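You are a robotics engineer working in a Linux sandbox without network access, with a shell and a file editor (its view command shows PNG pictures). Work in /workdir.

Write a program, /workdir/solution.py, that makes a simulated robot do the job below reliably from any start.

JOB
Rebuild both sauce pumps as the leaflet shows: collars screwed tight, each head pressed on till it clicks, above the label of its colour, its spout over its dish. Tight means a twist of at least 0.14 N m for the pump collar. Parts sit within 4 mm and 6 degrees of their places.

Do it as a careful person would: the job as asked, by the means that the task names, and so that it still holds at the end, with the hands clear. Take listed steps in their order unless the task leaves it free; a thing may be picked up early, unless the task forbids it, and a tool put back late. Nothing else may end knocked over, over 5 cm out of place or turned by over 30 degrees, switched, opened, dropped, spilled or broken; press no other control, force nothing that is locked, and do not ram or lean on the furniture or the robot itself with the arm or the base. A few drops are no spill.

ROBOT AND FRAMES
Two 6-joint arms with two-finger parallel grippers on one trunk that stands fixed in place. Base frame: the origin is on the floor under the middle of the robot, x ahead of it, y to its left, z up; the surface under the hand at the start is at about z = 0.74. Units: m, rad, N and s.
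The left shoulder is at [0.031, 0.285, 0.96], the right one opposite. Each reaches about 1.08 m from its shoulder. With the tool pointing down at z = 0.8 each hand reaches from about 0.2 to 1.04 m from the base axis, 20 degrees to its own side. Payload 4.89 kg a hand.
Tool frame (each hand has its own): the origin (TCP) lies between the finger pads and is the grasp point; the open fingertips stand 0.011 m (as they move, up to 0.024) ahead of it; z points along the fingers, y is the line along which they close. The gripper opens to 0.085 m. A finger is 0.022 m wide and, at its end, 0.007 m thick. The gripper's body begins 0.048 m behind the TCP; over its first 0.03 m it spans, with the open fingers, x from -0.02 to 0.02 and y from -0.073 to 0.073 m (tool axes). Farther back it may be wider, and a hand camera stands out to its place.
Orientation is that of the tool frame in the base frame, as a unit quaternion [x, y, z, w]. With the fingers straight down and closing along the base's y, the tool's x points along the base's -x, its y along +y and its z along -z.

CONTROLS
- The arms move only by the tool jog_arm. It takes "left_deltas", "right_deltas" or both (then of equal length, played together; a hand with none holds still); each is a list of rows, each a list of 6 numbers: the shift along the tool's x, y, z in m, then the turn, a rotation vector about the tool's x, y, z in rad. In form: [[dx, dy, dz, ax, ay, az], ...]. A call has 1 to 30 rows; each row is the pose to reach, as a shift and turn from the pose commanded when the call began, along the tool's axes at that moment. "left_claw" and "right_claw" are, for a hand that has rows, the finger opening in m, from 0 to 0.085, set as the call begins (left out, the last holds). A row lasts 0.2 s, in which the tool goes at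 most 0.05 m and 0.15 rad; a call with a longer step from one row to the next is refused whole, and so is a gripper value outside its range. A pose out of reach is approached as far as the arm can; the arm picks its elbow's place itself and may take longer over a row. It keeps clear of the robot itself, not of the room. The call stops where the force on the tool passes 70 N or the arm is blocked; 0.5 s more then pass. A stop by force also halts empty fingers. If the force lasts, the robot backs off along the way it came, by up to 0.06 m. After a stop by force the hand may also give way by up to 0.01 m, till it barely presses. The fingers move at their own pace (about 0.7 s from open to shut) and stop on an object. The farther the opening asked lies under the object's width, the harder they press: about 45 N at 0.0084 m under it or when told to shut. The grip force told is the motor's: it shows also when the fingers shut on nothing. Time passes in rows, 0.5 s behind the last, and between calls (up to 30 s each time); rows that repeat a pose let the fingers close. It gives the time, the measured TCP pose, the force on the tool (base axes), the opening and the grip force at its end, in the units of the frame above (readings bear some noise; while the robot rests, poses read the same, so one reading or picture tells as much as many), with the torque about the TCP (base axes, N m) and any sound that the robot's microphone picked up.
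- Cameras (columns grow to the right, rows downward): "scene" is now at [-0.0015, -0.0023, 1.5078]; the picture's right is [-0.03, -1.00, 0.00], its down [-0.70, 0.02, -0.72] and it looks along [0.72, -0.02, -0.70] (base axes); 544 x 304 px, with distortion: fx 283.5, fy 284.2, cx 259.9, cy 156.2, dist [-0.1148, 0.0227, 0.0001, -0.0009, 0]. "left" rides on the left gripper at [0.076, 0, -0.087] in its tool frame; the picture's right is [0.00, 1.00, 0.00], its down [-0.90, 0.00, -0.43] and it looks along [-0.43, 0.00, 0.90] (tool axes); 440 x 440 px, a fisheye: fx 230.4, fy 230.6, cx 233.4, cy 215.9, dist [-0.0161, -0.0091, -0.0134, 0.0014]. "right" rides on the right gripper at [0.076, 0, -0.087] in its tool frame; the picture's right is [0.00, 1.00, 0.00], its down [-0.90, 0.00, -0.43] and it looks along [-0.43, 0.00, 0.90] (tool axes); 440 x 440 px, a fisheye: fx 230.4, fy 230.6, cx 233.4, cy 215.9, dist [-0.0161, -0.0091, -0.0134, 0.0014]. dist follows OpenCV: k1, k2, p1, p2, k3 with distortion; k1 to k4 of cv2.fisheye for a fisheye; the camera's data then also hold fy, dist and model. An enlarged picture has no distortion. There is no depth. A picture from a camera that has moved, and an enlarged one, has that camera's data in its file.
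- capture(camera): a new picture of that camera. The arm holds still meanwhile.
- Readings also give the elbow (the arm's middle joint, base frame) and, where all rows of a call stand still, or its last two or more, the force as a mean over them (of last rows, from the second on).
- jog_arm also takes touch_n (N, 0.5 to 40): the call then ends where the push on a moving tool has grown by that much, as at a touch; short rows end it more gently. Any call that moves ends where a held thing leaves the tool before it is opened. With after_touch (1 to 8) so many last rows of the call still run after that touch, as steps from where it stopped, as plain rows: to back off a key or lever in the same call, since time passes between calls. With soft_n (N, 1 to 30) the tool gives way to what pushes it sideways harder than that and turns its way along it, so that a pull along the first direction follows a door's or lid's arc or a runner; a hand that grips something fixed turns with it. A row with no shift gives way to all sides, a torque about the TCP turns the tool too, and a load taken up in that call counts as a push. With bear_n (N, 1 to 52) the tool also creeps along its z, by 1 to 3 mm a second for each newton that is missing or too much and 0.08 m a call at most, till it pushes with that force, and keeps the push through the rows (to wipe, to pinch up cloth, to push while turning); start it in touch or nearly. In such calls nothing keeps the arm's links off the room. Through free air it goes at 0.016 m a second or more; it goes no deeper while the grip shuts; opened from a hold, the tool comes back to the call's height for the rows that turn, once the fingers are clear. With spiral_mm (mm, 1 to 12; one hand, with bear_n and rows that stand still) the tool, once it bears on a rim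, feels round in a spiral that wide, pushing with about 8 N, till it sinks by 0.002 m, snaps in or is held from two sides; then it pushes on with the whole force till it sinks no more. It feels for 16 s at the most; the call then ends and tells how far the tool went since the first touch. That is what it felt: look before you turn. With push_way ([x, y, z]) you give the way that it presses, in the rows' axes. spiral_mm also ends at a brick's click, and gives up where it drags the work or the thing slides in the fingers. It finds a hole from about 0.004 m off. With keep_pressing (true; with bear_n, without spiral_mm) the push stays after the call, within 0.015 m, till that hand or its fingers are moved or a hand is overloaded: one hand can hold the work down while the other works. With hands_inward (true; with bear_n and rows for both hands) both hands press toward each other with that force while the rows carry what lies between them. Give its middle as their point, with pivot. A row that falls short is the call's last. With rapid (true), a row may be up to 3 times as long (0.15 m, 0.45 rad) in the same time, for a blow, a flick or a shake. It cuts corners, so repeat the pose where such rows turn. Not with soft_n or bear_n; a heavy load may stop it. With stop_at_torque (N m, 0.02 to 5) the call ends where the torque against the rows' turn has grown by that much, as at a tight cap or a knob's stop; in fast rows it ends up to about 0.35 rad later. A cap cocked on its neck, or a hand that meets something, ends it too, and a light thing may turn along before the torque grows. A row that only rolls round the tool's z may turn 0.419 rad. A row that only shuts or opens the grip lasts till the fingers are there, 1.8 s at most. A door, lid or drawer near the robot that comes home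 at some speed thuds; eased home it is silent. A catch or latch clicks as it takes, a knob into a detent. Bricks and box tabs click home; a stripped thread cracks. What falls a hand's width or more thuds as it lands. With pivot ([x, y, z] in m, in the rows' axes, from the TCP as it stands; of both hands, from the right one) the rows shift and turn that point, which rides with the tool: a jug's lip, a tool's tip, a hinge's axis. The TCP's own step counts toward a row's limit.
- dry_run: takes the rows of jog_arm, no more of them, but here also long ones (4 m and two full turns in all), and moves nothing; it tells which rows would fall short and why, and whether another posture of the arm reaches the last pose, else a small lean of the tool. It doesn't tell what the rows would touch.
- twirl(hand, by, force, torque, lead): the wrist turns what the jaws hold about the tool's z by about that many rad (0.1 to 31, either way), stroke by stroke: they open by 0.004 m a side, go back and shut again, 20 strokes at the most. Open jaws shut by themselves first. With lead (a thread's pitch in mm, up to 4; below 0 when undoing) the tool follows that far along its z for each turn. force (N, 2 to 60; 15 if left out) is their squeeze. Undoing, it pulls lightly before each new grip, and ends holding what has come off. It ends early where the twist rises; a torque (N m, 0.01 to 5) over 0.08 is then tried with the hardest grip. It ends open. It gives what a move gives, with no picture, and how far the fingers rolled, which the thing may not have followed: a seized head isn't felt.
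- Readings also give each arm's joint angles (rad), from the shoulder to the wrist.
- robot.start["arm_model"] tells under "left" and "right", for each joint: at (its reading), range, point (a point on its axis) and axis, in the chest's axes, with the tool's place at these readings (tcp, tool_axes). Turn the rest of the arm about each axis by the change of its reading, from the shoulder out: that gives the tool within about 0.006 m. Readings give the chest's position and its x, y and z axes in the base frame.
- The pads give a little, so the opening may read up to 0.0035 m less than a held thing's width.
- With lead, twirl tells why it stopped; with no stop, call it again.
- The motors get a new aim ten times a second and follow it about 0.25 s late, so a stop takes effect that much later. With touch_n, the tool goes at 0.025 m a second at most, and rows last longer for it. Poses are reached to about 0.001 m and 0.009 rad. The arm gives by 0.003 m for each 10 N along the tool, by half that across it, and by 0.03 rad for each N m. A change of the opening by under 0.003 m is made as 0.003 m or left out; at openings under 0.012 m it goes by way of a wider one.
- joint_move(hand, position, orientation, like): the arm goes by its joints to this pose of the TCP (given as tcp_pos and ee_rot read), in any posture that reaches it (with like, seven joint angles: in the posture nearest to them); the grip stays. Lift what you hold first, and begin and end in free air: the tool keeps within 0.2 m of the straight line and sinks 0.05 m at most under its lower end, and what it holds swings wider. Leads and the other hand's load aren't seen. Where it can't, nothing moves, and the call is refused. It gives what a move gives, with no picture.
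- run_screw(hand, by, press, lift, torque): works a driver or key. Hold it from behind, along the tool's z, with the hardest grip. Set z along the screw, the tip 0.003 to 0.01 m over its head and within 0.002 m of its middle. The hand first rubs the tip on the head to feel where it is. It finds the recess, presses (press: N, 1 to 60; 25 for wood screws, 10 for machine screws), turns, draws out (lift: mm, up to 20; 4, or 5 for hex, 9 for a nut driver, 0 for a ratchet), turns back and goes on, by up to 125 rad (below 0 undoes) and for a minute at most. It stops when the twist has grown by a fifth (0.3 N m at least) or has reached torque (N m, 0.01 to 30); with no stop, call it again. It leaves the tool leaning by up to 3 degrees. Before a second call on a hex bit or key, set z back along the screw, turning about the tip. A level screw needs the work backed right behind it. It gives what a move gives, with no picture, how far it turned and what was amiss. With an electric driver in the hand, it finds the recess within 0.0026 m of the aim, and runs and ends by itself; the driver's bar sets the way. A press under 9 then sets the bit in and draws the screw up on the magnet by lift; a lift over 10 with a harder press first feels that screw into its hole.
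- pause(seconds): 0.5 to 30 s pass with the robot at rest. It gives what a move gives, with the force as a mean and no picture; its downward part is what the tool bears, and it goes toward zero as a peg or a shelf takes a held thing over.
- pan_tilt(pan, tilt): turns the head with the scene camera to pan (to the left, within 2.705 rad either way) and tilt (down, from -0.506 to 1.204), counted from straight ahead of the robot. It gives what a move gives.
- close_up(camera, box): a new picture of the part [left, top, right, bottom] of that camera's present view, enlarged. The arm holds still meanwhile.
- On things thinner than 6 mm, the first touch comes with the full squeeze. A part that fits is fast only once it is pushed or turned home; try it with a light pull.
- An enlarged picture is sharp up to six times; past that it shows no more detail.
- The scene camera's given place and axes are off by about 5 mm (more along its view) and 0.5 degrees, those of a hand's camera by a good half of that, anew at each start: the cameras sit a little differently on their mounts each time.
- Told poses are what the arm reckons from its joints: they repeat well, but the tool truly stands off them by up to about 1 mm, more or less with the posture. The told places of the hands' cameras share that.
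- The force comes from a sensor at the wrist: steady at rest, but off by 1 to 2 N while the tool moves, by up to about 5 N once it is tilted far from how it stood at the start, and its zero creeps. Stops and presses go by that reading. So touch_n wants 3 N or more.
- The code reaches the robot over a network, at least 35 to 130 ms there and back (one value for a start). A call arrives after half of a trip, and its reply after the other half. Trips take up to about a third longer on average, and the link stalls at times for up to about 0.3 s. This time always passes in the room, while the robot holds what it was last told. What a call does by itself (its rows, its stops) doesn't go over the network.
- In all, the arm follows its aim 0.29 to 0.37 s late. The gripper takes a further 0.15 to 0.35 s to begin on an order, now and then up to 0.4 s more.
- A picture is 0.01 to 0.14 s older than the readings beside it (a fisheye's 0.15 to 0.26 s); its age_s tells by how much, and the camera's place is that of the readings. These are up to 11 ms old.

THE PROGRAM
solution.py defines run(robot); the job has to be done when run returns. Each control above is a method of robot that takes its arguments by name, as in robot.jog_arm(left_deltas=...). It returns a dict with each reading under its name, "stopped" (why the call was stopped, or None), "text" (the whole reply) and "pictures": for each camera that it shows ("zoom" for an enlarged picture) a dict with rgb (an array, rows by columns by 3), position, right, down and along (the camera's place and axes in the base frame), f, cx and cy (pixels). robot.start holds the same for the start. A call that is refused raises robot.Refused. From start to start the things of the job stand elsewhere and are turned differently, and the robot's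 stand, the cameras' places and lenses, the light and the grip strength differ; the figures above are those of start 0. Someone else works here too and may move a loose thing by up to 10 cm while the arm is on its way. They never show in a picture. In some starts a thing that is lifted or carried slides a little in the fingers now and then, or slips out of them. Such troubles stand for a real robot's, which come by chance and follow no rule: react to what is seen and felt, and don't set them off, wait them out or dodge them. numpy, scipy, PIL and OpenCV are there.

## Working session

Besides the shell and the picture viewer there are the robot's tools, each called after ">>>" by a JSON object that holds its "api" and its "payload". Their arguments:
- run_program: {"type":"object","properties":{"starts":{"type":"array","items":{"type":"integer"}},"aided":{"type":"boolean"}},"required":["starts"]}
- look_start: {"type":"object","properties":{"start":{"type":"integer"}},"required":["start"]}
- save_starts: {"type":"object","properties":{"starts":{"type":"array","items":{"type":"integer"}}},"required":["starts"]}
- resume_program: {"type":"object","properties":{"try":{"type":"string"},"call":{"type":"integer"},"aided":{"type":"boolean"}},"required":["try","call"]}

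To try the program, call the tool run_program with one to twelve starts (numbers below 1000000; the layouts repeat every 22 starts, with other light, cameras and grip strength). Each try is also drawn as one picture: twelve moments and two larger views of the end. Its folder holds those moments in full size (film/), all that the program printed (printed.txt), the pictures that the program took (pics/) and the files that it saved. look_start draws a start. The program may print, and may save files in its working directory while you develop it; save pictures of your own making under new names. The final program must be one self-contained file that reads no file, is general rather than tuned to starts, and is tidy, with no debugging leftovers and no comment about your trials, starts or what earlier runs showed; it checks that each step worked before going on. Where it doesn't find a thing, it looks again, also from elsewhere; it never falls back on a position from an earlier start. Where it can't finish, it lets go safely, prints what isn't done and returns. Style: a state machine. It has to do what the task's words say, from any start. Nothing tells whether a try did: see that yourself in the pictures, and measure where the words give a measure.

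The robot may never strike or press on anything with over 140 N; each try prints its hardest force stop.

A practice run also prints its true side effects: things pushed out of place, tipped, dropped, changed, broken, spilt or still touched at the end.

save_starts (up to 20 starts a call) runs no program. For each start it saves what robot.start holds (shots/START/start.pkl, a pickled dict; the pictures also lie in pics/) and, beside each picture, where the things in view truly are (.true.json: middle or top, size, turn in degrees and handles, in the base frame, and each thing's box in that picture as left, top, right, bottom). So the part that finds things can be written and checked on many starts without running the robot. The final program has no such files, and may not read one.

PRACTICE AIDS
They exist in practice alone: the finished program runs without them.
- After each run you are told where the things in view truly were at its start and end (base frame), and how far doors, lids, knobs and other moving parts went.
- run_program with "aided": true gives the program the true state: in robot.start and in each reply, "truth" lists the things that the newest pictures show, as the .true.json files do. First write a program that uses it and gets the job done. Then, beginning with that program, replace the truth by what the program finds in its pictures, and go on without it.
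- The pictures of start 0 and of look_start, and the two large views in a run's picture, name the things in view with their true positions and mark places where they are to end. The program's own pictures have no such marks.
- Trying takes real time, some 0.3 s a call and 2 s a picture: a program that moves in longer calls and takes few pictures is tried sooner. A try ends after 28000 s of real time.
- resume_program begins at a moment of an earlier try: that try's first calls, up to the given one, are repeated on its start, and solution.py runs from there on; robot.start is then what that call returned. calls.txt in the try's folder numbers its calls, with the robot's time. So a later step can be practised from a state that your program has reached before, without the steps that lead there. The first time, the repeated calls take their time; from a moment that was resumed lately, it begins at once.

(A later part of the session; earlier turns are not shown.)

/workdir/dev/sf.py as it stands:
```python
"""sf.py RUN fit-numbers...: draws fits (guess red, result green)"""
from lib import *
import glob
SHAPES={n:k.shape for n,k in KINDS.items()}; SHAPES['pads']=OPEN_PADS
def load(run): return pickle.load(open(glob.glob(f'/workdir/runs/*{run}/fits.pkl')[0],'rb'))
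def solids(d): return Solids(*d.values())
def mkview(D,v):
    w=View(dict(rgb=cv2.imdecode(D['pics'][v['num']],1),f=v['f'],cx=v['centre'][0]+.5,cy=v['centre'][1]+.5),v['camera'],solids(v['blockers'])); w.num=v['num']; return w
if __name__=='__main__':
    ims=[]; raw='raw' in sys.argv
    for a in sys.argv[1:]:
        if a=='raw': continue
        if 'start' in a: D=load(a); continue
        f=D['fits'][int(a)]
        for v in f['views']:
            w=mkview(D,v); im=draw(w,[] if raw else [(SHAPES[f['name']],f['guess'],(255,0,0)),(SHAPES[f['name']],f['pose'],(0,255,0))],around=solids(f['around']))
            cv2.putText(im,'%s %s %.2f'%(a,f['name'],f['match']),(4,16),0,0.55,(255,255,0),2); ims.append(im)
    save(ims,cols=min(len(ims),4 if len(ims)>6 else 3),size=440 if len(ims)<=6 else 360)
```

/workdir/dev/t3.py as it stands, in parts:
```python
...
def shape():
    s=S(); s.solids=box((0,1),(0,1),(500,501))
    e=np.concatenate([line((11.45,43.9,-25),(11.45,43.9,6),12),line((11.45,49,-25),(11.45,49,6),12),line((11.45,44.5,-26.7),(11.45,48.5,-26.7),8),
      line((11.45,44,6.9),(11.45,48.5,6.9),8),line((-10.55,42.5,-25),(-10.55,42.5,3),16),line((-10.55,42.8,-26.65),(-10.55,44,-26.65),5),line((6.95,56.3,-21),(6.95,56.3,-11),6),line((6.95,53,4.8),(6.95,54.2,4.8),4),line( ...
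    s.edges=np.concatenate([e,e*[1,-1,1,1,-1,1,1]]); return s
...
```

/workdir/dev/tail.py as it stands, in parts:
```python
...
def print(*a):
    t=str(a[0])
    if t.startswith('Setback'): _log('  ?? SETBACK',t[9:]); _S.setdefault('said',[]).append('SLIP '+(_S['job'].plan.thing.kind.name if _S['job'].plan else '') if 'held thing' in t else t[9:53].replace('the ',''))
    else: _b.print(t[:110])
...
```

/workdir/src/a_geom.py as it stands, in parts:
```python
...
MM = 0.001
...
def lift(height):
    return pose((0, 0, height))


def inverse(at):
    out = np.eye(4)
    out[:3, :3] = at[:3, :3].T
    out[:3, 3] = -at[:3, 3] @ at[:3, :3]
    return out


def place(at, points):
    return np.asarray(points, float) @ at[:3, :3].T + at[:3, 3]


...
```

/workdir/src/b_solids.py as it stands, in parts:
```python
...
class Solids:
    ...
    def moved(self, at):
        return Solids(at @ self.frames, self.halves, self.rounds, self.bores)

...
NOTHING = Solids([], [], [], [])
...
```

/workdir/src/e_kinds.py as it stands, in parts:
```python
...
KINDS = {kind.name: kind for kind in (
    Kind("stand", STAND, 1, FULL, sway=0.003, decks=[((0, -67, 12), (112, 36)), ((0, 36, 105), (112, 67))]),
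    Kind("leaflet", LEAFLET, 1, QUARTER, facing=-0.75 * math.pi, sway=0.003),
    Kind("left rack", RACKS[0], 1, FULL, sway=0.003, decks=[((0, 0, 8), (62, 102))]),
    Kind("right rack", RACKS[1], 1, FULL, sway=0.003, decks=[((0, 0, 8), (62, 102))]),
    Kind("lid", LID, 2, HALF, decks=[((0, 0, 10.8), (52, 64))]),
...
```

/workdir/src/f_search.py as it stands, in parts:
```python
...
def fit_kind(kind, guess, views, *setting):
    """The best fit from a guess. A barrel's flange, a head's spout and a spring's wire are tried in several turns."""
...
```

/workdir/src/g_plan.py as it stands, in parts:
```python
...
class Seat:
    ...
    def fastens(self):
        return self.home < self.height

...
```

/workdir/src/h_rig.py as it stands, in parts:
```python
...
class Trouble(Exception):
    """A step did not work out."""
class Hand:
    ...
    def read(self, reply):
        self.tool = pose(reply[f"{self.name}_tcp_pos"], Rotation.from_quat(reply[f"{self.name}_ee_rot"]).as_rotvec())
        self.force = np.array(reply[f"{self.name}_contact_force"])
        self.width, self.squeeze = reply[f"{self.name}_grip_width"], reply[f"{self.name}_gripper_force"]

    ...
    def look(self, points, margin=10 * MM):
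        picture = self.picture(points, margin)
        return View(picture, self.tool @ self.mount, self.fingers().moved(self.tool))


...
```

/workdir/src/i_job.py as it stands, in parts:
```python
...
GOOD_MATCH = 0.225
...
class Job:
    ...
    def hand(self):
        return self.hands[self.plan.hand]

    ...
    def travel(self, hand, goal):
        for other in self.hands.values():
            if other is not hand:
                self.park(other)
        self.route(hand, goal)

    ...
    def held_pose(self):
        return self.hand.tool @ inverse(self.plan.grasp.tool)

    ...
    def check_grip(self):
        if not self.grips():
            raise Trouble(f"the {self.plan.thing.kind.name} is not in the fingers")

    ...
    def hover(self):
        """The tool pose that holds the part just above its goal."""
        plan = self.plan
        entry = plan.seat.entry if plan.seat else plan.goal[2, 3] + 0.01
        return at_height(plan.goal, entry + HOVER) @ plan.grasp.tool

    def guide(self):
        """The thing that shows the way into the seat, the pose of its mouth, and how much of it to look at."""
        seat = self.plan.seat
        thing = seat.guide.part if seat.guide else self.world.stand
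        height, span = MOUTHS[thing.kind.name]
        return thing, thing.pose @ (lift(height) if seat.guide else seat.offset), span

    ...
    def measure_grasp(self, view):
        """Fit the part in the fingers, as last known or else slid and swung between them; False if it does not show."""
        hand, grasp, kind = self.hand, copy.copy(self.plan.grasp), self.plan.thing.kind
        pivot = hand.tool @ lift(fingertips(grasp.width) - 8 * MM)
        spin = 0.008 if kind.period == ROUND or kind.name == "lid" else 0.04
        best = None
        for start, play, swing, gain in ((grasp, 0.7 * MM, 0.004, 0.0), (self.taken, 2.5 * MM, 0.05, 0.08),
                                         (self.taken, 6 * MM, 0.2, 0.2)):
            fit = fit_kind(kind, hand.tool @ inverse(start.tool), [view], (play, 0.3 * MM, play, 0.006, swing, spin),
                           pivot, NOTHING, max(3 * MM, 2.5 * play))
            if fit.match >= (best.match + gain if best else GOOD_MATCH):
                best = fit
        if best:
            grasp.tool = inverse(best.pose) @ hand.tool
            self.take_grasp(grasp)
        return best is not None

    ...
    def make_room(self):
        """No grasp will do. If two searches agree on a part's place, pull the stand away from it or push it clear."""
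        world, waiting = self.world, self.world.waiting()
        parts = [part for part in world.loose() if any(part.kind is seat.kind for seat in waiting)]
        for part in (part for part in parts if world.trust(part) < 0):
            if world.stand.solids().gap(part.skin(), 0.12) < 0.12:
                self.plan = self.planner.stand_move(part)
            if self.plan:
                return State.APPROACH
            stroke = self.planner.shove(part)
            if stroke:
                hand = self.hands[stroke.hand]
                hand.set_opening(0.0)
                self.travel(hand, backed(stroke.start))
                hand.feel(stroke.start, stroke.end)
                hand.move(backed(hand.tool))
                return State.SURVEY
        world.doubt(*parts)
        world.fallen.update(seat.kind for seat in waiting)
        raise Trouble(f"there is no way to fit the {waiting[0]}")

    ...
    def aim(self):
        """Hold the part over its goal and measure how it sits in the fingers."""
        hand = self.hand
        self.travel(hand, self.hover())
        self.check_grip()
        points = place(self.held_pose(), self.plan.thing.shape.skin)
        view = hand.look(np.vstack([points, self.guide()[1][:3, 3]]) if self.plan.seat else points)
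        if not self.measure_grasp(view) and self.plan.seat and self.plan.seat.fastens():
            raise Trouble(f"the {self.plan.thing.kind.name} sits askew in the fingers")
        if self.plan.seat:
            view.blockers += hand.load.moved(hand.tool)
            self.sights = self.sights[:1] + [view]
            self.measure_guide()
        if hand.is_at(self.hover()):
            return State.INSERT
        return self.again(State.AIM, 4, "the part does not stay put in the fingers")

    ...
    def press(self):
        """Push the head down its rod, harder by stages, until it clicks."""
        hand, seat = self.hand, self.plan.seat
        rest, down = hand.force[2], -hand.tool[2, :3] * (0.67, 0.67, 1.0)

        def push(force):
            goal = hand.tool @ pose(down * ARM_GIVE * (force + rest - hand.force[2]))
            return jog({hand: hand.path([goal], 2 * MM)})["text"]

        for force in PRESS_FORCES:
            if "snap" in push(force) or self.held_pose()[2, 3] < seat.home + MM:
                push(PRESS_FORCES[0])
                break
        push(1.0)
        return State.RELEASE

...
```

```bash
cd /workdir && for r in 033_start12 033_start3 033_start131; do echo == $r; grep -n "GRIP HIGH" -A26 runs/$r/log.txt | grep -v "^.*#" | cut -c1-200; done
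```

```text
== 033_start12
579:  GRIP HIGH 17.3
583-CARRY 497s (real 521) 
586-    fit317 barrel [272] m0.50 n89 d [0.5 0.0 -0.2] [0.0 0.0 0.3] at [724.5 -53.2 20.8] err[0.5 -0.2 -0.2] yaw -84.6/95.0 tilt 0.0/0
587-    fit318 piston [273] m0.07 n103 d [0.2 -0.1 0.1] [0.4 0.0 -0.0] at [723.3 -83.3 165.3] err[-0.7 -0.0 16.8] yaw -26.7/-67.0 tilt 0.4/1
588-    fit319 piston [273] m0.21 n103 d [0.4 -0.1 1.1] [0.3 0.6 -0.0] at [722.4 -82.9 164.3] err[-1.1 0.2 15.8] yaw -26.7/-67.0 tilt 0.7/1
589-    fit320 piston [273] m0.17 n100 d [4.3 0.1 7.0] [0.0 -13.4 0.0] at [734.4 -88.3 160.4] err[1.1 -0.6 10.7] yaw -26.7/-67.0 tilt 13.6/1
590-AIM 508s (real 535) 
592-    fit321 piston [275] m0.08 n103 d [-0.1 0.1 0.0] [0.1 -0.0 -0.0] at [724.0 -53.6 158.7] err[-0.1 2.9 16.2] yaw -26.2/-64.0 tilt 0.7/4
593-    fit322 piston [275] m0.12 n105 d [2.1 0.1 1.3] [0.2 2.1 -0.0] at [719.8 -51.5 157.4] err[-2.8 4.3 14.9] yaw -26.2/-64.0 tilt 1.8/4
594-    fit323 piston [275] m0.16 n102 d [2.4 -0.0 -0.3] [0.3 7.9 -0.1] at [713.1 -48.5 159.6] err[-5.5 5.5 16.7] yaw -26.2/-64.0 tilt 7.5/4
595-    fit324 barrel [272, 275] m0.42 n137 d [-0.0 0.1 -0.4] [0.0 0.0 -0.0] at [724.5 -53.2 20.6] err[0.5 -0.2 -0.4] yaw -84.7/95.0 tilt 0.0/0
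596-INSERT 509s (real 538) 
605-CARRY 525s (real 576) 
--
724:  GRIP HIGH 19.1
728-CARRY 668s (real 778) 
730-    fit367 barrel [376] m0.49 n93 d [0.3 0.5 0.0] [0.0 -0.0 0.1] at [835.3 -46.2 21.0] err[-0.7 -0.2 0.0] yaw 91.0/1.0 tilt 0.0/0
731-    fit368 piston [377] m0.12 n103 d [-0.6 -0.0 -0.2] [0.0 -0.1 -0.0] at [835.7 -16.5 166.2] err[-0.4 0.4 19.7] yaw 48.4/35.0 tilt 0.3/0
732-    fit369 piston [377] m0.09 n101 d [-0.3 -0.0 -0.3] [-0.0 -2.2 -0.0] at [837.9 -15.6 166.4] err[0.2 0.7 19.8] yaw 48.4/35.0 tilt 2.3/0
733-    fit370 piston [377] m0.08 n90 d [-5.7 0.1 -4.9] [-0.1 -4.8 -0.0] at [846.0 -12.8 171.2] err[6.4 2.8 24.5] yaw 48.5/35.0 tilt 5.0/0
734-AIM 677s (real 791) 
737-  !! TROUBLE Trouble('the right arm fell short of its goal')
738-  ?? SETBACK the right arm fell short of its goal.
739-RECOVER 680s (real 798) piston right pitch 0 at [798 -605 760] -> piston of the right pump [835 -46 835] cost 0.25
741-CARRY 681s (real 802) 
742-AIM 681s (real 802) 
744-  !! TROUBLE Trouble('the right arm was stopped: stopped in row 26 (right hand): the held thing left the tool; the commanded pose is now the measured one')
745-  ?? SETBACK the right arm was stopped: stopped in row 26 (right hand): the held thing left the tool; the commanded pose is now the measured one.
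746-RECOVER 690s (real 821) piston right pitch 0 at [798 -605 760] -> None [798 -605 760] cost 0.25
749-SURVEY 693s (real 823) 
750-  found: piston [834 -477 758] 0.52 lying | true: pump piston [834 -477 757] tilt 95
== 033_start3
650:  GRIP HIGH 19.1
654-  !! TROUBLE Trouble('the left arm was stopped: stopped in row 3 (left hand): the held thing left the tool; the commanded pose is now the measured one')
655-  ?? SETBACK the left arm was stopped: stopped in row 3 (left hand): the held thing left the tool; the commanded pose is now the measured one.
656-RECOVER 1044s (real 1067) piston left pitch 0 at [699 107 759] -> piston of the left pump [783 -14 835] cost 0.05
660-SURVEY 1048s (real 1070) 
661-  found: red head [714 -476 763] 0.51 FALSE; piston [758 88 749] 0.45 lying | true: pump piston [757 87 749] tilt 95
662-CHOOSE 1098s (real 1124) 
663-APPROACH 1098s (real 1124) piston right pitch 0 at [698 -289 739] -> piston of the left pump [783 -14 835] cost 0.00
667-    fit301 piston [575] m0.64 n126 d [-0.7 0.0 1.0] [0.0 0.3 0.0] at [696.9 -289.0 0.4] err[0.0 -1.1 -0.1] yaw -0.0/-89.0 tilt 0.2/0
668-    fit302 piston [575] m0.64 n126 d [-0.6 -0.0 1.3] [0.0 0.3 0.0] at [696.8 -289.0 0.7] err[-0.1 -1.1 0.2] yaw -0.0/-89.0 tilt 0.1/0
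670-    fit303 piston [575, 577] m0.60 n253 d [-0.5 -0.1 0.2] [-0.0 0.4 0.0] at [697.0 -289.1 -0.3] err[0.2 -1.2 -0.9] yaw -0.0/-89.0 tilt 0.3/0
671-    fit304 piston [575, 577] m0.60 n253 d [-0.2 -0.1 0.2] [-0.1 0.5 0.0] at [697.0 -289.2 -0.4] err[0.2 -1.2 -0.9] yaw -0.0/-89.0 tilt 0.3/0
673-GRIP 1123s (real 1138) 
--
762:  GRIP HIGH 20.0
766-CARRY 1297s (real 1305) 
768-    fit333 barrel [667] m0.40 n92 d [0.8 -0.0 0.1] [0.0 -0.0 -0.2] at [798.8 -125.5 21.1] err[0.8 -1.5 0.1] yaw 6.6/-173.0 tilt 0.0/0
769-    fit334 piston [668] m0.19 n96 d [-0.1 0.0 0.2] [-0.1 -0.0 0.0] at [827.2 -125.4 165.5] err[-0.5 -1.2 19.0] yaw 7.1/-116.0 tilt 0.9/1
770-    fit335 piston [668] m0.17 n94 d [-0.7 0.1 0.8] [-0.0 -1.6 -0.0] at [829.6 -125.0 165.0] err[0.7 -1.0 18.5] yaw 7.1/-116.0 tilt 2.4/1
771-    fit336 piston [668] m0.15 n92 d [-1.7 0.1 -2.2] [0.0 -0.7 0.0] at [829.4 -125.1 168.0] err[1.3 -0.9 21.5] yaw 7.1/-116.0 tilt 1.5/1
772-AIM 1306s (real 1318) 
775-  !! TROUBLE Trouble('the right arm fell short of its goal')
776-  ?? SETBACK the right arm fell short of its goal.
777-RECOVER 1308s (real 1325) piston right pitch 0 at [696 99 760] -> piston of the right pump [799 -126 835] cost 0.03
779-CARRY 1310s (real 1326) 
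780-AIM 1310s (real 1326) 
782-    fit337 piston [673] m0.03 n96 d [0.1 0.0 0.0] [-0.0 0.0 -0.0] at [695.0 99.3 41.6] err[-12.8 4.2 17.1] yaw -14.4/-137.0 tilt 0.3/20
783-    fit338 piston [673] m0.05 n97 d [2.1 0.0 1.6] [0.0 -0.6 0.0] at [693.7 99.6 40.1] err[-14.6 4.6 15.6] yaw -14.4/-137.0 tilt 0.4/20
784-    fit339 piston [673] m0.16 n76 d [2.8 -0.4 -4.1] [0.4 -15.9 0.2] at [710.7 94.3 48.3] err[-8.9 2.5 22.2] yaw -14.6/-137.0 tilt 15.7/20
785-INSERT 1319s (real 1339) 
787-RELEASE 1321s (real 1341) 
== 033_start131
641:  GRIP HIGH 12.1
645-  !! TROUBLE Trouble('the left arm was stopped: stopped in row 4 (left hand): the held thing left the tool; the commanded pose is now the measured one')
646-  ?? SETBACK the left arm was stopped: stopped in row 4 (left hand): the held thing left the tool; the commanded pose is now the measured one.
647-RECOVER 857s (real 1152) piston left pitch 0 at [604 315 753] -> piston of the left pump [892 219 836] cost 0.20
650-SURVEY 860s (real 1154) 
651-  found: red head [974 -259 757] 0.62 FALSE | true: valve ball [875 111 775] tilt 66
652-CHOOSE 893s (real 1197) 
653-APPROACH 893s (real 1198) piston left pitch 0 at [628 -99 741] -> piston of the left pump [892 219 836] cost 0.20
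655-    fit323 piston [504] m0.69 n126 d [-0.9 -0.0 0.3] [0.3 0.4 -0.0] at [627.1 -98.9 1.0] err[0.1 0.2 0.5] yaw 0.0/-111.0 tilt 0.0/0
656-    fit324 piston [504] m0.69 n126 d [-0.7 -0.2 0.4] [0.3 0.4 0.0] at [627.1 -98.8 1.1] err[0.0 0.2 0.6] yaw 0.0/-111.0 tilt 0.1/0
658-    fit325 piston [504, 506] m0.62 n253 d [-0.7 -0.3 -1.0] [0.3 0.6 0.0] at [627.3 -99.1 -0.3] err[0.5 -0.1 -0.8] yaw 0.0/-111.0 tilt 0.2/0
659-    fit326 piston [504, 506] m0.62 n253 d [-0.2 -0.6 -1.1] [0.3 0.7 0.0] at [627.3 -99.1 -0.4] err[0.5 -0.1 -0.9] yaw 0.0/-111.0 tilt 0.2/0
661-GRIP 912s (real 1210) 
665-CARRY 918s (real 1214) 
667-    fit327 barrel [512] m0.46 n86 d [0.3 -0.5 0.4] [-0.0 0.0 0.3] at [893.3 219.9 21.4] err[0.3 -0.1 0.4] yaw 79.0/169.0 tilt 0.0/0
--
694:  GRIP HIGH 12.4
698-CARRY 949s (real 1248) 
700-    fit340 barrel [529] m0.44 n85 d [0.2 -0.1 0.3] [0.0 -0.0 0.0] at [875.7 109.8 21.3] err[-0.3 -0.2 0.3] yaw -9.4/170.0 tilt 0.0/0
701-    fit341 piston [530] m0.19 n102 d [-0.1 -0.1 0.2] [-0.0 -0.1 0.0] at [874.9 139.1 195.1] err[1.1 -0.7 10.6] yaw -24.1/149.0 tilt 0.3/0
702-    fit342 piston [530] m0.26 n107 d [2.2 -0.0 3.4] [0.0 0.8 -0.0] at [871.6 139.7 191.8] err[-1.6 -0.2 7.3] yaw -24.1/149.0 tilt 1.1/0
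703-    fit343 piston [530] m0.64 n108 d [1.2 -0.0 9.9] [-0.0 -0.4 -0.0] at [874.0 139.3 185.3] err[-0.1 -0.5 0.8] yaw -24.1/149.0 tilt 0.3/0
704-AIM 957s (real 1259) 
706-    fit344 piston [532] m0.64 n108 d [-0.0 0.0 0.0] [-0.0 0.0 -0.0] at [876.0 110.2 155.3] err[-0.1 0.0 0.8] yaw -24.6/149.0 tilt 0.3/0
707-    fit345 piston [532] m0.24 n106 d [2.5 0.1 3.1] [0.0 0.6 -0.0] at [873.5 110.5 162.2] err[-1.8 0.4 7.7] yaw -24.6/149.0 tilt 0.9/0
708-    fit346 piston [532] m0.65 n108 d [1.2 -0.0 10.0] [-0.1 -0.4 -0.0] at [876.0 110.1 155.2] err[-0.1 0.0 0.7] yaw -24.6/149.0 tilt 0.2/0
709-    fit347 barrel [529, 532] m0.39 n147 d [0.0 0.0 0.3] [0.0 0.0 0.0] at [875.7 109.8 21.3] err[-0.3 -0.2 0.3] yaw -9.4/170.0 tilt 0.0/0
710-INSERT 960s (real 1262) 
712-RELEASE 963s (real 1268) 
715-INSPECT 966s (real 1272) 
716-    fit348 piston [536] m0.69 n64 d [0.3 -0.2 -0.1] [-0.2 -0.3 0.0] at [874.6 110.1 95.9] err[-0.4 0.1 1.4] yaw -24.1/149.0 tilt 0.0/0
717-CHOOSE 966s (real 1272) 
718-APPROACH 966s (real 1273) collar left pitch 0 at [681 -37 741] -> collar of the left pump [892 219 879] cost 0.26
```

```bash
cd /workdir && ls runs/*/fits.pkl | wc -l && ls runs/*/fits.pkl | tail -60 | sed 's/runs.//; s/.fits.pkl//' | tr '\n' ' ' && cat > dev/slid.py <<'P'
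"""slid.py RUNS...: fit held parts from guesses slid down"""
from sf import *
for run in sys.argv[1:]:
    D=load(run); F=D['fits']; last=None
    for n,f in enumerate(F):
        if f['state'] in('aim','carry') and abs(f['play'][0]-6*MM)<1e-6 and f['views'][0]['num']!=last:
            last=f['views'][0]['num']; kind=KINDS[f['name']]; v=[mkview(D,f['views'][0])]; out=[]
            same=[g for g in F[max(0,n-45):n+35] if g['views'][0]['num']==last and g['name']==f['name'] and len(g['views'])==1]
            base=max(g['match'] for g in same)
            for slide in (10,18):
                p=4*MM; fit=fit_kind(kind,lift(-slide*MM)@f['guess'],v,(p,.3*MM,p,.006,.1,f['play'][5]),f['pivot'],NOTHING,2.5*p)
                out.append('%.2f dz %5.1f'%(fit.match,(place(fit.pose,kind.centre)-place(f['guess'],kind.centre))[2]*1000)); 
            print(run,n,f['name'].replace(' ','_'),last,'base %.2f |'%base,' | '.join(out),flush=True)
P
cd dev && OMP_NUM_THREADS=1 python slid.py 033_start87 033_start12 > /tmp/s1.txt & cd /workdir/dev && OMP_NUM_THREADS=1 python slid.py 033_start3 033_start131 > /tmp/s2.txt; wait; cat /tmp/s1.txt /tmp/s2.txt | grep piston
```

```text
107
020_start40 020_start41 020_start44 020_start45 020_start46 020_start47 020_start48 020_start49 021_start50 021_start51 021_start52 021_start53 021_start54 021_start55 021_start56 021_start57 022_start58 022_start59 022_start60 022_start61 022_start62 022_start63 022_start66 022_start67 023_start68 023_start69 023_start70 023_start71 023_start72 023_start73 023_start74 023_start75 024_start76 024_start77 024_start78 024_start79 024_start80 024_start81 024_start82 024_start83 025_start84 025_start85 025_start88 025_start89 025_start90 025_start91 028_start21 028_start42 028_start43 028_start65 028_start95 028_start97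 031_start109 031_start131 031_start24 031_start87 033_start12 033_start131 033_start3 033_start87 033_start87 323 piston 330 base 0.14 | 0.66 dz -19.9 | 0.66 dz -20.5
033_start87 326 piston 332 base 0.14 | 0.20 dz -12.0 | 0.16 dz -15.9
033_start87 331 piston 343 base 0.15 | 0.09 dz  -8.7 | 0.07 dz -18.6
033_start87 334 piston 345 base 0.28 | 0.25 dz -14.4 | 0.22 dz -18.7
033_start87 338 piston 347 base 0.10 | 0.07 dz -12.9 | 0.07 dz -17.7
033_start87 352 piston 404 base 0.57 | 0.55 dz   0.5 | 0.24 dz -13.9
033_start87 355 piston 406 base 0.57 | 0.57 dz   0.5 | 0.22 dz -13.6
033_start12 320 piston 273 base 0.21 | 0.62 dz -15.4 | 0.60 dz -16.4
033_start12 323 piston 275 base 0.16 | 0.20 dz -14.0 | 0.29 dz -15.9
033_start12 328 piston 286 base 0.21 | 0.64 dz -14.8 | 0.62 dz -15.5
033_start12 331 piston 288 base 0.20 | 0.49 dz -12.6 | 0.52 dz -15.2
033_start12 336 piston 299 base 0.20 | 0.63 dz -14.2 | 0.60 dz -14.9
033_start12 339 piston 301 base 0.26 | 0.54 dz -13.3 | 0.56 dz -14.9
033_start12 343 piston 303 base 0.16 | 0.56 dz -13.8 | 0.58 dz -14.6
033_start12 347 piston 314 base 0.25 | 0.21 dz  -8.9 | 0.24 dz -16.2
033_start12 350 piston 316 base 0.24 | 0.20 dz -11.3 | 0.40 dz -13.8
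033_start12 360 piston 361 base 0.62 | 0.61 dz   0.3 | 0.23 dz -15.7
033_start12 363 piston 363 base 0.63 | 0.64 dz  -0.1 | 0.25 dz -14.1
033_start12 370 piston 377 base 0.12 | 0.62 dz -18.3 | 0.62 dz -19.1
033_start12 381 piston 435 base 0.61 | 0.58 dz  -1.0 | 0.46 dz -11.5
033_start12 388 piston 484 base 0.65 | 0.64 dz   0.5 | 0.30 dz -16.1
033_start12 397 piston 500 base 0.66 | 0.64 dz  -1.7 | 0.35 dz -14.9
033_start12 400 piston 502 base 0.63 | 0.61 dz  -1.7 | 0.32 dz -15.5
033_start3 308 piston 584 base 0.66 | 0.64 dz   0.7 | 0.32 dz -17.4
033_start3 311 piston 586 base 0.67 | 0.66 dz   0.7 | 0.17 dz -15.6
033_start3 320 piston 602 base 0.68 | 0.68 dz  -0.1 | 0.03 dz -22.7
033_start3 327 piston 652 base 0.66 | 0.65 dz  -0.7 | 0.12 dz -11.8
033_start3 336 piston 668 base 0.19 | 0.31 dz -12.1 | 0.62 dz -18.9
033_start3 339 piston 673 base 0.16 | 0.12 dz -13.6 | 0.10 dz -17.4
033_start3 351 piston 730 base 0.61 | 0.61 dz  -0.6 | 0.14 dz -13.2
033_start3 360 piston 745 base 0.61 | 0.61 dz   1.1 | 0.23 dz -16.1
033_start3 363 piston 747 base 0.61 | 0.61 dz   1.1 | 0.27 dz -15.4
033_start131 330 piston 513 base 0.63 | 0.63 dz   1.3 | 0.25 dz -17.3
033_start131 333 piston 515 base 0.61 | 0.61 dz   1.3 | 0.23 dz -13.2
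033_start131 343 piston 530 base 0.64 | 0.63 dz -10.3 | 0.64 dz -10.9
033_start131 346 piston 532 base 0.65 | 0.64 dz -10.3 | 0.64 dz -10.8
```

```bash
cd /workdir/dev && sed -i 's/for slide in (10,18):/for slide in (15,):/' slid.py && (OMP_NUM_THREADS=1 timeout 560 python slid.py $(cd ../runs; ls -d 022_* 024_* 028_* 031_*) > /tmp/s1.txt & OMP_NUM_THREADS=1 timeout 560 python slid.py $(cd ../runs; ls -d 021_* 023_* 025_* 033_*) > /tmp/s2.txt; wait); cat /tmp/s1.txt /tmp/s2.txt | wc -l; cat /tmp/s1.txt /tmp/s2.txt | awk '{b=$6>0.225?$6:0.225; if ($8>b+0.05) print}'; echo; cat /tmp/s1.txt /tmp/s2.txt | awk '$6<0.225' | grep -v 033_
```

```text
1170
024_start80 238 red_head 350 base 0.14 | 0.30 dz  -8.6
024_start80 241 red_head 362 base 0.24 | 0.30 dz  -9.1
023_start69 333 piston 302 base 0.28 | 0.61 dz -11.5
023_start69 338 piston 314 base 0.24 | 0.61 dz -11.1
023_start69 342 piston 317 base 0.19 | 0.66 dz -10.8
023_start72 212 piston 381 base 0.54 | 0.62 dz  -8.9
023_start72 221 piston 404 base 0.37 | 0.66 dz  -9.1
023_start72 227 piston 417 base 0.52 | 0.63 dz  -9.4
023_start72 245 piston 445 base 0.36 | 0.65 dz  -8.7
023_start72 249 piston 456 base 0.20 | 0.69 dz  -8.2
033_start12 320 piston 273 base 0.21 | 0.60 dz -16.1
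033_start12 323 piston 275 base 0.16 | 0.32 dz -14.4
033_start12 328 piston 286 base 0.21 | 0.64 dz -15.2
033_start12 331 piston 288 base 0.20 | 0.52 dz -13.9
033_start12 336 piston 299 base 0.20 | 0.62 dz -14.8
033_start12 339 piston 301 base 0.26 | 0.54 dz -14.5
033_start12 343 piston 303 base 0.16 | 0.57 dz -14.3
033_start12 370 piston 377 base 0.12 | 0.63 dz -18.8
033_start3 336 piston 668 base 0.19 | 0.62 dz -18.6
033_start87 323 piston 330 base 0.14 | 0.65 dz -20.3

024_start76 441 collar 864 base 0.14 | 0.14 dz -12.6
024_start76 450 collar 915 base 0.16 | 0.12 dz -17.3
024_start76 453 collar 925 base 0.17 | 0.11 dz -12.0
024_start76 456 collar 935 base 0.15 | 0.09 dz -16.8
024_start76 459 collar 946 base 0.09 | 0.08 dz  -6.8
024_start80 229 red_head 327 base 0.14 | 0.25 dz  -7.9
024_start80 232 red_head 330 base 0.08 | 0.12 dz  -9.2
024_start80 235 red_head 340 base 0.21 | 0.27 dz  -7.8
024_start80 238 red_head 350 base 0.14 | 0.30 dz  -8.6
024_start81 424 cream_head 493 base 0.17 | 0.22 dz  -6.3
028_start21 207 cream_head 724 base 0.13 | 0.06 dz -11.7
023_start68 502 red_head 436 base 0.18 | 0.10 dz -14.9
023_start68 506 red_head 438 base 0.13 | 0.10 dz -11.3
023_start68 511 red_head 450 base 0.20 | 0.07 dz -13.9
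023_start69 342 piston 317 base 0.19 | 0.66 dz -10.8
023_start69 345 piston 327 base 0.21 | 0.21 dz -14.2
023_start69 348 piston 337 base 0.19 | 0.17 dz -12.3
023_start72 249 piston 456 base 0.20 | 0.69 dz  -8.2
023_start73 453 cream_head 382 base 0.20 | 0.18 dz -13.1
023_start74 293 barrel 362 base 0.12 | 0.18 dz -20.1
```

```bash
cd /workdir && sed -n 650,720p runs/033_start87/log.txt | cut -c1-230
```

```text
      #349 635s jog_a l n9 {'touch_n': 6.0} [894.5 218.8 950.6] F [0.1 -0.5 -0.1] T [0.08 0.00 0.00] w12.0/31 stopped in row 6 (left hand): the force on the tool changed  
      #350 637s jog_a l n9 {'touch_n': 6.0} [897.6 219.0 950.3] F [-0.3 -0.1 0.3] T [0.03 -0.03 -0.02] w12.0/31 stopped in row 6 (left hand): the force on the tool changed  
      #351 639s jog_a l n9 {'touch_n': 6.0} [893.0 219.7 949.6] F [0.5 -0.2 -0.8] T [0.03 0.06 -0.03] w12.0/31 stopped in row 6 (left hand): the force on the tool changed  
      #352 642s jog_a l n9 {'touch_n': 6.0} [899.1 218.9 917.4] F [0.2 -0.8 0.4] T [0.08 -0.07 -0.01] w12.0/31  
RELEASE 642s (real 705) 
      #353 643s jog_a l n1 {'left_claw': 0.024} [899.1 218.9 917.5] F [-0.1 -0.6 0.3] T [0.08 -0.03 -0.01] w23.6/0  
      #354 645s jog_a l n4  [894.2 219.8 967.3] F [0.1 -0.6 0.0] T [0.09 0.01 -0.02] w23.6/0  
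INSPECT 645s (real 709) 
    fit340 piston [355] m0.06 n60 d [2.1 -1.5 0.3] [0.5 0.1 0.0] at [897.8 217.4 91.4] err[-82.0 114.3 126.9] yaw 19.6/-162.0 tilt 0.3/95
      #356 648s jog_a l n12  [875.8 238.1 1041.3] F [0.1 -0.6 -0.5] T [0.09 -0.01 -0.03] w23.6/0  
    fit341 piston [355, 357] m0.08 n127 d [2.8 -1.9 -0.2] [0.0 -0.0 -0.0] at [898.4 217.1 91.0] err[-81.5 114.2 126.5] yaw 19.6/-162.0 tilt 0.2/95
    fit342 piston [357] m0.05 n66 d [2.5 0.4 0.3] [0.3 0.4 0.0] at [898.1 219.4 91.5] err[-81.4 116.3 127.0] yaw 19.6/-162.0 tilt 0.6/95
      #358 650s jog_a l n5  [903.0 326.0 1027.4] F [-0.1 -0.6 0.3] T [0.13 -0.02 0.00] w23.6/0  
    fit343 piston [355, 357, 359] m0.07 n178 d [-4.3 -3.4 -0.6] [-0.0 -0.7 -0.0] at [891.3 215.6 90.6] err[-89.1 112.8 126.1] yaw 19.6/-162.0 tilt 0.6/95
    fit344 piston [359] m0.08 n64 d [-4.2 -2.8 1.1] [0.4 0.2 0.0] at [891.4 216.1 92.3] err[-88.3 113.1 127.8] yaw 19.6/-162.0 tilt 0.4/95
  !! TROUBLE Trouble('the piston is not where it was')
  ?? SETBACK the piston is not where it was.
RECOVER 650s (real 714) piston left pitch 0 at [896 219 831] -> piston of the left pump [892 220 835] cost 0.21
      #360 652s pause r n0 {'seconds': 1.0} [448.3 -619.3 1117.3] F [0.8 0.9 0.9] T [-0.10 0.13 -0.01] w28.4/0  
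      #361 653s jog_a l n1 {'left_claw': 0.024} [903.0 325.8 1027.5] F [-0.2 -0.7 0.4] T [0.14 -0.04 0.00] w23.6/0  
SURVEY 653s (real 715) 
  found: red head [974 -261 757] 0.61 FALSE; piston [801 162 771] 0.23 FALSE | true: valve ball [893 220 775] tilt 13; valve ball [875 110 775] tilt 24; pump piston [980 103 749] tilt 95 MISSED
CHOOSE 689s (real 761) 
APPROACH 689s (real 761) piston left pitch 0 at [605 315 739] -> piston of the left pump [893 219 835] cost 0.21
      #394 706s jog_a l n16  [604.1 316.5 874.9] F [0.2 -0.4 -0.1] T [0.06 0.04 -0.02] w23.6/0  
    fit345 piston [395] m0.64 n126 d [-0.3 -0.4 0.8] [0.4 0.2 0.0] at [604.2 314.9 -0.0] err[-0.7 -0.1 0.5] yaw 0.0/163.0 tilt 0.1/0
    fit346 piston [395] m0.65 n126 d [-0.2 -0.8 1.0] [0.4 0.2 0.0] at [604.1 314.9 0.2] err[-0.8 -0.1 0.7] yaw 0.0/163.0 tilt 0.0/0
      #396 708s jog_a l n5  [612.4 302.2 951.1] F [0.1 -0.5 -0.6] T [0.04 0.01 -0.03] w23.6/0  
    fit347 piston [395, 397] m0.60 n252 d [-0.1 -0.5 0.0] [0.4 0.3 0.0] at [604.5 314.8 -0.8] err[-0.4 -0.1 -0.3] yaw 0.0/163.0 tilt 0.2/0
    fit348 piston [395, 397] m0.60 n252 d [0.2 -0.8 -0.0] [0.4 0.3 -0.0] at [604.5 314.8 -0.8] err[-0.4 -0.1 -0.3] yaw 0.0/163.0 tilt 0.2/0
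      #398 710s jog_a l n5  [604.8 314.7 875.8] F [0.4 -0.1 -0.3] T [0.01 0.04 -0.02] w23.6/0  
GRIP 710s (real 772) 
      #399 714s jog_a l n8 {'touch_n': 6.0} [604.7 314.5 825.3] F [0.3 -0.2 -0.4] T [0.02 0.04 -0.01] w23.6/0  
      #400 715s jog_a l n1 {'left_claw': 0.002} [604.7 314.5 825.4] F [0.0 -0.2 -0.1] T [0.00 0.00 -0.02] w12.0/33  
      #401 716s jog_a l n4  [650.2 315.1 860.2] F [-0.2 -0.3 -1.0] T [0.00 -0.03 -0.03] w12.0/33  
CARRY 716s (real 776) 
      #402 724s jog_a l n25  [892.5 189.4 992.2] F [0.1 -0.1 -1.0] T [0.00 -0.01 -0.02] w12.0/33  
    fit349 barrel [403] m0.40 n87 d [0.9 0.9 -0.0] [-0.0 0.0 -0.3] at [892.6 220.6 21.0] err[-0.4 -0.4 -0.0] yaw -10.1/-10.0 tilt 0.0/0
    fit350 piston [404] m0.54 n102 d [-0.0 0.0 -0.2] [0.1 -0.1 -0.0] at [892.5 189.1 166.3] err[0.6 0.3 -1.2] yaw -9.8/153.0 tilt 0.2/0
    fit351 piston [404] m0.57 n102 d [0.5 0.0 -0.9] [0.0 -0.3 0.0] at [892.3 189.2 167.0] err[0.2 0.3 -0.5] yaw -9.8/153.0 tilt 0.2/0
    fit352 piston [404] m0.56 n102 d [0.7 0.0 -1.1] [0.1 -0.4 0.0] at [892.3 189.2 167.2] err[0.1 0.4 -0.3] yaw -9.8/153.0 tilt 0.3/0
AIM 724s (real 787) 
      #405 726s jog_a l n3  [892.3 220.9 980.9] F [0.4 0.0 -0.8] T [-0.01 0.04 -0.03] w12.0/33  
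    fit353 piston [406] m0.56 n102 d [-0.0 0.0 -0.2] [0.1 -0.1 -0.0] at [892.7 220.1 154.8] err[0.6 0.4 -0.7] yaw -10.3/153.0 tilt 0.4/1
    fit354 piston [406] m0.57 n102 d [0.5 0.0 -0.9] [0.1 -0.4 0.0] at [892.5 220.2 155.5] err[0.2 0.5 0.0] yaw -10.3/153.0 tilt 0.6/1
    fit355 piston [406] m0.57 n102 d [0.7 0.0 -1.1] [0.1 -0.4 0.0] at [892.5 220.2 155.7] err[0.1 0.5 0.2] yaw -10.3/153.0 tilt 0.7/1
    fit356 barrel [403, 406] m0.35 n150 d [0.1 0.0 -0.2] [-0.0 0.0 0.1] at [892.7 220.6 20.8] err[-0.3 -0.3 -0.2] yaw -10.0/-10.0 tilt 0.0/0
INSERT 726s (real 789) 
      #407 730s jog_a l n10 {'touch_n': 6.0} [893.0 220.3 920.0] F [0.0 -0.6 0.6] T [0.07 -0.01 -0.02] w12.0/33 stopped in row 10 (left hand): the force on the tool changed 
RELEASE 730s (real 793) 
      #408 731s jog_a l n1 {'left_claw': 0.024} [893.0 220.3 920.1] F [0.0 -0.5 0.0] T [0.07 -0.02 -0.02] w24.4/0  
      #409 733s jog_a l n4  [892.7 220.2 970.7] F [0.2 -0.1 -1.0] T [0.01 0.01 -0.04] w24.4/0  
INSPECT 733s (real 797) 
    fit357 piston [410] m0.68 n60 d [-0.5 0.3 1.0] [-0.1 0.3 -0.0] at [892.7 220.9 94.8] err[-0.2 -0.2 0.3] yaw -9.8/153.0 tilt 0.2/0
CHOOSE 733s (real 797) 
MAKE_ROOM 733s (real 798) 
  !! TROUBLE Trouble('there is no way to fit the piston of the right pump')
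  ?? SETBACK there is no way to fit the piston of the right pump.
RECOVER 733s (real 798) 
SURVEY 733s (real 798) 
  found: red head [974 -260 758] 0.60 FALSE; piston [810 220 864] 0.23 FALSE | true: valve ball [893 220 775] tilt 13; valve ball [875 110 775] tilt 24; pump piston [980 103 749] tilt 95 MISSED
CHOOSE 770s (real 845) 
APPROACH 770s (real 845) piston left pitch 60 at [798 262 867] -> None [770 -5 740] cost 3.73
      #443 786s jog_a l n9  [818.2 186.1 925.2] F [0.9 -0.2 -0.7] T [-0.01 0.13 0.04] w24.4/0  
    fit358 piston [444] m0.06 n124 d [-2.0 -1.7 0.2] [0.3 0.1 1.2] at [794.7 260.3 127.7] err[-85.2 -3.1 -14.8] yaw 106.7/153.0 tilt 94.5/0
    fit359 piston [444] m0.07 n125 d [-2.3 -0.3 0.3] [2.9 0.7 0.5] at [794.9 261.7 129.9] err[-85.6 -1.6 -14.7] yaw 105.4/153.0 tilt 97.1/0
      #445 789s jog_a l n12  [801.4 231.3 1031.4] F [0.3 -0.4 -0.1] T [0.06 0.03 -0.03] w24.4/0  
    fit360 piston [444, 446] m0.06 n228 d [-5.7 -0.3 -1.1] [0.1 -0.0 -1.9] at [793.3 262.4 126.2] err[-88.9 -1.7 -16.1] yaw 103.5/153.0 tilt 94.2/0
    fit361 piston [444, 446] m0.08 n230 d [-2.7 -1.1 1.1] [2.6 1.0 -1.5] at [796.0 261.4 130.5] err[-86.0 -2.4 -13.9] yaw 106.7/153.0 tilt 97.0/0
    fit362 piston [446] m0.07 n105 d [1.9 -5.3 -0.5] [0.1 0.0 -11.0] at [807.8 258.5 126.8] err[-81.3 -6.7 -15.5] yaw 95.1/153.0 tilt 94.3/0
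    fit363 piston [446] m0.10 n107 d [3.3 -6.2 0.8] [4.9 4.0 -12.6] at [810.8 257.3 132.3] err[-79.9 -7.5 -14.2] yaw 111.0/153.0 tilt 99.7/0
```

```bash
cd /workdir && python3 - <<'P'
p='src/i_job.py'; s=open(p).read()
old=s[s.index("        best = None\n        for start, play, swing, gain in"):s.index("        if best:\n            grasp.tool")]
new='''        taken, best = hand.tool @ inverse(self.taken.tool), None
        for guess, play, swing, gain, least in ((self.held_pose(), 0.7 * MM, 0.004, 0.0, GOOD_MATCH),
                                                (taken, 2.5 * MM, 0.05, 0.08, GOOD_MATCH),
                                                (taken, 6 * MM, 0.2, 0.2, GOOD_MATCH),
                                                (lift(-15 * MM) @ taken, 4 * MM, 0.1, 0.2, 1.8 * GOOD_MATCH)):
            fit = fit_kind(kind, guess, [view], (play, 0.3 * MM, play, 0.006, swing, spin), pivot, NOTHING,
                           max(3 * MM, 2.5 * play))
            if fit.match >= max(least, best.match + gain if best else 0.0):
                best = fit
'''
s=s.replace(old,new)
old=s[s.index('        hand = self.hand\n        self.travel(hand, self.hover())'):s.index('            view.blockers += hand.load.moved(hand.tool)\n            self.sights = self.sights[:1]')]
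new='''        hand, seat = self.hand, self.plan.seat
        self.travel(hand, self.hover())
        self.check_grip()
        points = place(self.held_pose(), self.plan.thing.shape.skin)
        view = hand.look(np.vstack([points, self.guide()[1][:3, 3]]) if seat else points)
        if not self.measure_grasp(view) and seat and (seat.fastens() or self.troubles < 3):
            raise Trouble(f"the {self.plan.thing.kind.name} sits askew in the fingers")
        if seat:
'''
s=s.replace(old,new)
open(p,'w').write(s)
P
cat dev/det.py dev/detsum.py; ls dev; grep -c "^SURVEY" runs/033_start87/log.txt; grep -n "found:" runs/033_start87/log.txt | cut -c1-250
```

```text
from lib import *
NAME={'drip dish':'dish','pump lid':'lid','pump barrel':'barrel','valve ball':'ball','pump spring':'spring','pump piston':'piston','pump collar':'collar','red pump head':'red head','cream pump head':'cream head','twin pump stand':'stand'}
def sviews(i,V):
    out=[]
    for z in V:
        if z['name']=='survey': v=cview(i,z); v.blockers=gripper(0.085).moved(z['tool']); out.append(v)
    return out
if __name__=='__main__':
  rng=[int(a) for a in sys.argv[1:]] or range(20)
  for i in rng:
    V=views(i); T=[t for t in truth_of(i,V) if t['name'] in NAME]; t0=time.time()
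    S=Search(sviews(i,V),(0.5,-0.78),(1.3,0.78)); known=[]; rows=[]; W=World(); W.top=S.table_top()
    for n,k in KINDS.items():
        t1=time.time(); F=S.find(k,known,k.number+1,W); known+=F[:k.number]; s=''
        for q,f in enumerate(F):
            c=[t for t in T if NAME[t['name']]==n]; d=min([length(np.array(t['centre'])-f.centre()) for t in c] or [np.nan])*1000
            rows.append((i,n,q<k.number,d,f.score,0,0,*f.centre(),lean(f.pose),len(c)==k.number))
            s+=' %s%.2f(%.2f %.2f) d%.1f'%('' if q<k.number else '|| ',f.score,0,0,d)
        if len(rng)<3: print(n,s,'%.1fs'%(time.time()-t1))
    print(i,'time %.1f'%(time.time()-t0),len(S.layers),end='; ',flush=True)
    pickle.dump((rows,[(t.kind.name,t.pose,t.score) for t in known]),open(f'/workdir/dev/det_{i}.pkl','wb'))
from lib import *
R=[r for i in range(20) for r in pickle.load(open(f'/workdir/dev/det_{i}.pkl','rb'))[0]]
for n in KINDS:
    a=[r for r in R if r[1]==n]; good=[r for r in a if r[2] and not r[3]>6]; bad=[r for r in a if r[2] and r[3]>6]; rest=[r for r in a if not r[2]]
    g=np.array([r[3:7] for r in good]); f=np.array([r[3:7] for r in rest] or [[0]*4]); 
    lo=min(good,key=lambda r:r[4]); hi=max(rest,key=lambda r:r[4]) if rest else [0]*9
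    print('%-10s n=%d true min %.2f@%d med %.2f (fit %.2f/%.2f merit %.2f/%.2f) dmax %.1f | next max %.2f@%d (fit %.2f merit %.2f) med %.2f'%(n,len(good),lo[4],lo[0],np.median(g[:,1]),g[:,2].min(),np.median(g[:,2]),g[:,3].min(),np.median(g[:,3]),np.nanmax(np.r_[g[:,0],0]),hi[4],hi[0],f[:,2].max(),f[:,3].max(),np.median(f[:,1])))
    for r in bad: print('      BAD',r[0],np.array(r[3:11]),r[11])
aimstat.py
at.py
bar.py
barshow.py
barsum.py
base.py
bores.py
calib.pkl
calib.py
calibf.pkl
collarflip.py
det.py
det_0.pkl
det_1.pkl
det_10.pkl
det_11.pkl
det_12.pkl
det_13.pkl
det_14.pkl
det_15.pkl
det_16.pkl
det_17.pkl
det_18.pkl
det_19.pkl
det_2.pkl
det_3.pkl
det_4.pkl
det_5.pkl
det_6.pkl
det_7.pkl
det_8.pkl
det_9.pkl
detall.sh
detsum.py
dims.py
dirm.py
dishchk.py
dishmock.py
end030.txt
endcheck.py
ex1.py
ex2.py
ex3.py
ex4.py
ex5.py
ex6.py
flipall.py
fs.py
headloc.py
headsurv.py
headturn.py
headwrong.py
headyaw.py
lg.sh
lib.py
mem.py
mock.py
mockany.py
mocklie.py
mont.py
ortho.py
pl.py
press.py
reach.py
ride.py
rig0.py
sc.py
seq.py
sf.py
showdet.py
slid.py
spr.py
spr2.py
spr3.py
springs.pkl
srch.py
stats.py
sub.py
sv.py
t1.py
t2.py
t3.py
t4.py
t5.py
t6.py
tail.py
tl.sh
v.py
why131.py
why21.py
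whylie.py
wrap.py
16
7:  found: red head [973 -260 757] 0.55 FALSE; lid [1110 -18 752] 0.34 FALSE; barrel [1088 295 758] 0.35 FALSE | true: pump barrel [739 491 809] tilt 0 MISSED; pump lid [891 -79 753] tilt 0 MISSED
14:  found: red head [974 -260 757] 0.62 FALSE; barrel [1084 297 757] 0.38 FALSE | true: pump barrel [739 491 809] tilt 0 MISSED
80:  found: red head [974 -261 757] 0.64 FALSE | true: 
671:  found: red head [974 -261 757] 0.61 FALSE; piston [801 162 771] 0.23 FALSE | true: valve ball [893 220 775] tilt 13; valve ball [875 110 775] tilt 24; pump piston [980 103 749] tilt 95 MISSED
710:  found: red head [974 -260 758] 0.60 FALSE; piston [810 220 864] 0.23 FALSE | true: valve ball [893 220 775] tilt 13; valve ball [875 110 775] tilt 24; pump piston [980 103 749] tilt 95 MISSED
732:  found: red head [974 -260 757] 0.61 FALSE; piston [800 132 868] 0.24 FALSE | true: valve ball [893 220 775] tilt 13; valve ball [875 110 775] tilt 24; pump piston [980 103 749] tilt 95 MISSED
754:  found: red head [974 -261 758] 0.62 FALSE; piston [799 158 869] 0.23 FALSE | true: valve ball [893 220 775] tilt 13; valve ball [875 110 775] tilt 24; pump piston [980 103 749] tilt 95 MISSED
778:  found: red head [973 -260 757] 0.61 FALSE; piston [816 196 772] 0.27 FALSE | true: valve ball [893 220 775] tilt 13; valve ball [875 110 775] tilt 24; pump piston [980 103 749] tilt 95 MISSED
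785:  found: red head [975 -259 757] 0.61 FALSE; piston [1017 526 749] 0.27 FALSE | true: valve ball [893 220 775] tilt 13; valve ball [875 110 775] tilt 24; pump piston [980 103 749] tilt 95 MISSED
872:  found: red head [974 -260 757] 0.63 FALSE; piston [982 -264 749] 0.24 FALSE | true: valve ball [893 220 775] tilt 13; valve ball [875 110 775] tilt 24; pump piston [980 103 749] tilt 95 MISSED
903:  found: red head [770 -4 757] 0.56 FALSE; piston [1050 33 750] 0.22 FALSE | true: valve ball [893 220 775] tilt 13; valve ball [875 110 775] tilt 24; pump piston [980 103 749] tilt 95 MISSED
910:  found: red head [771 -4 757] 0.59 FALSE | true: valve ball [893 220 775] tilt 13; valve ball [875 110 775] tilt 24; pump piston [980 103 749] tilt 95 MISSED
917:  found: red head [771 -4 757] 0.57 FALSE | true: valve ball [893 220 775] tilt 13; valve ball [875 110 775] tilt 24; pump piston [980 103 749] tilt 95 MISSED
924:  found: red head [770 -4 757] 0.57 FALSE; piston [813 144 868] 0.22 FALSE | true: valve ball [893 220 775] tilt 13; valve ball [875 110 775] tilt 24; pump piston [980 103 749] tilt 95 MISSED
947:  found: red head [770 -4 757] 0.59 FALSE; piston [788 130 868] 0.20 FALSE | true: valve ball [893 220 775] tilt 13; valve ball [875 110 775] tilt 24; pump piston [980 103 749] tilt 95 MISSED
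972:  found: red head [770 -4 757] 0.56 FALSE; piston [801 131 858] 0.22 FALSE | true: valve ball [893 220 775] tilt 13; valve ball [875 110 775] tilt 24; pump piston [980 103 749] tilt 95 MISSED
```

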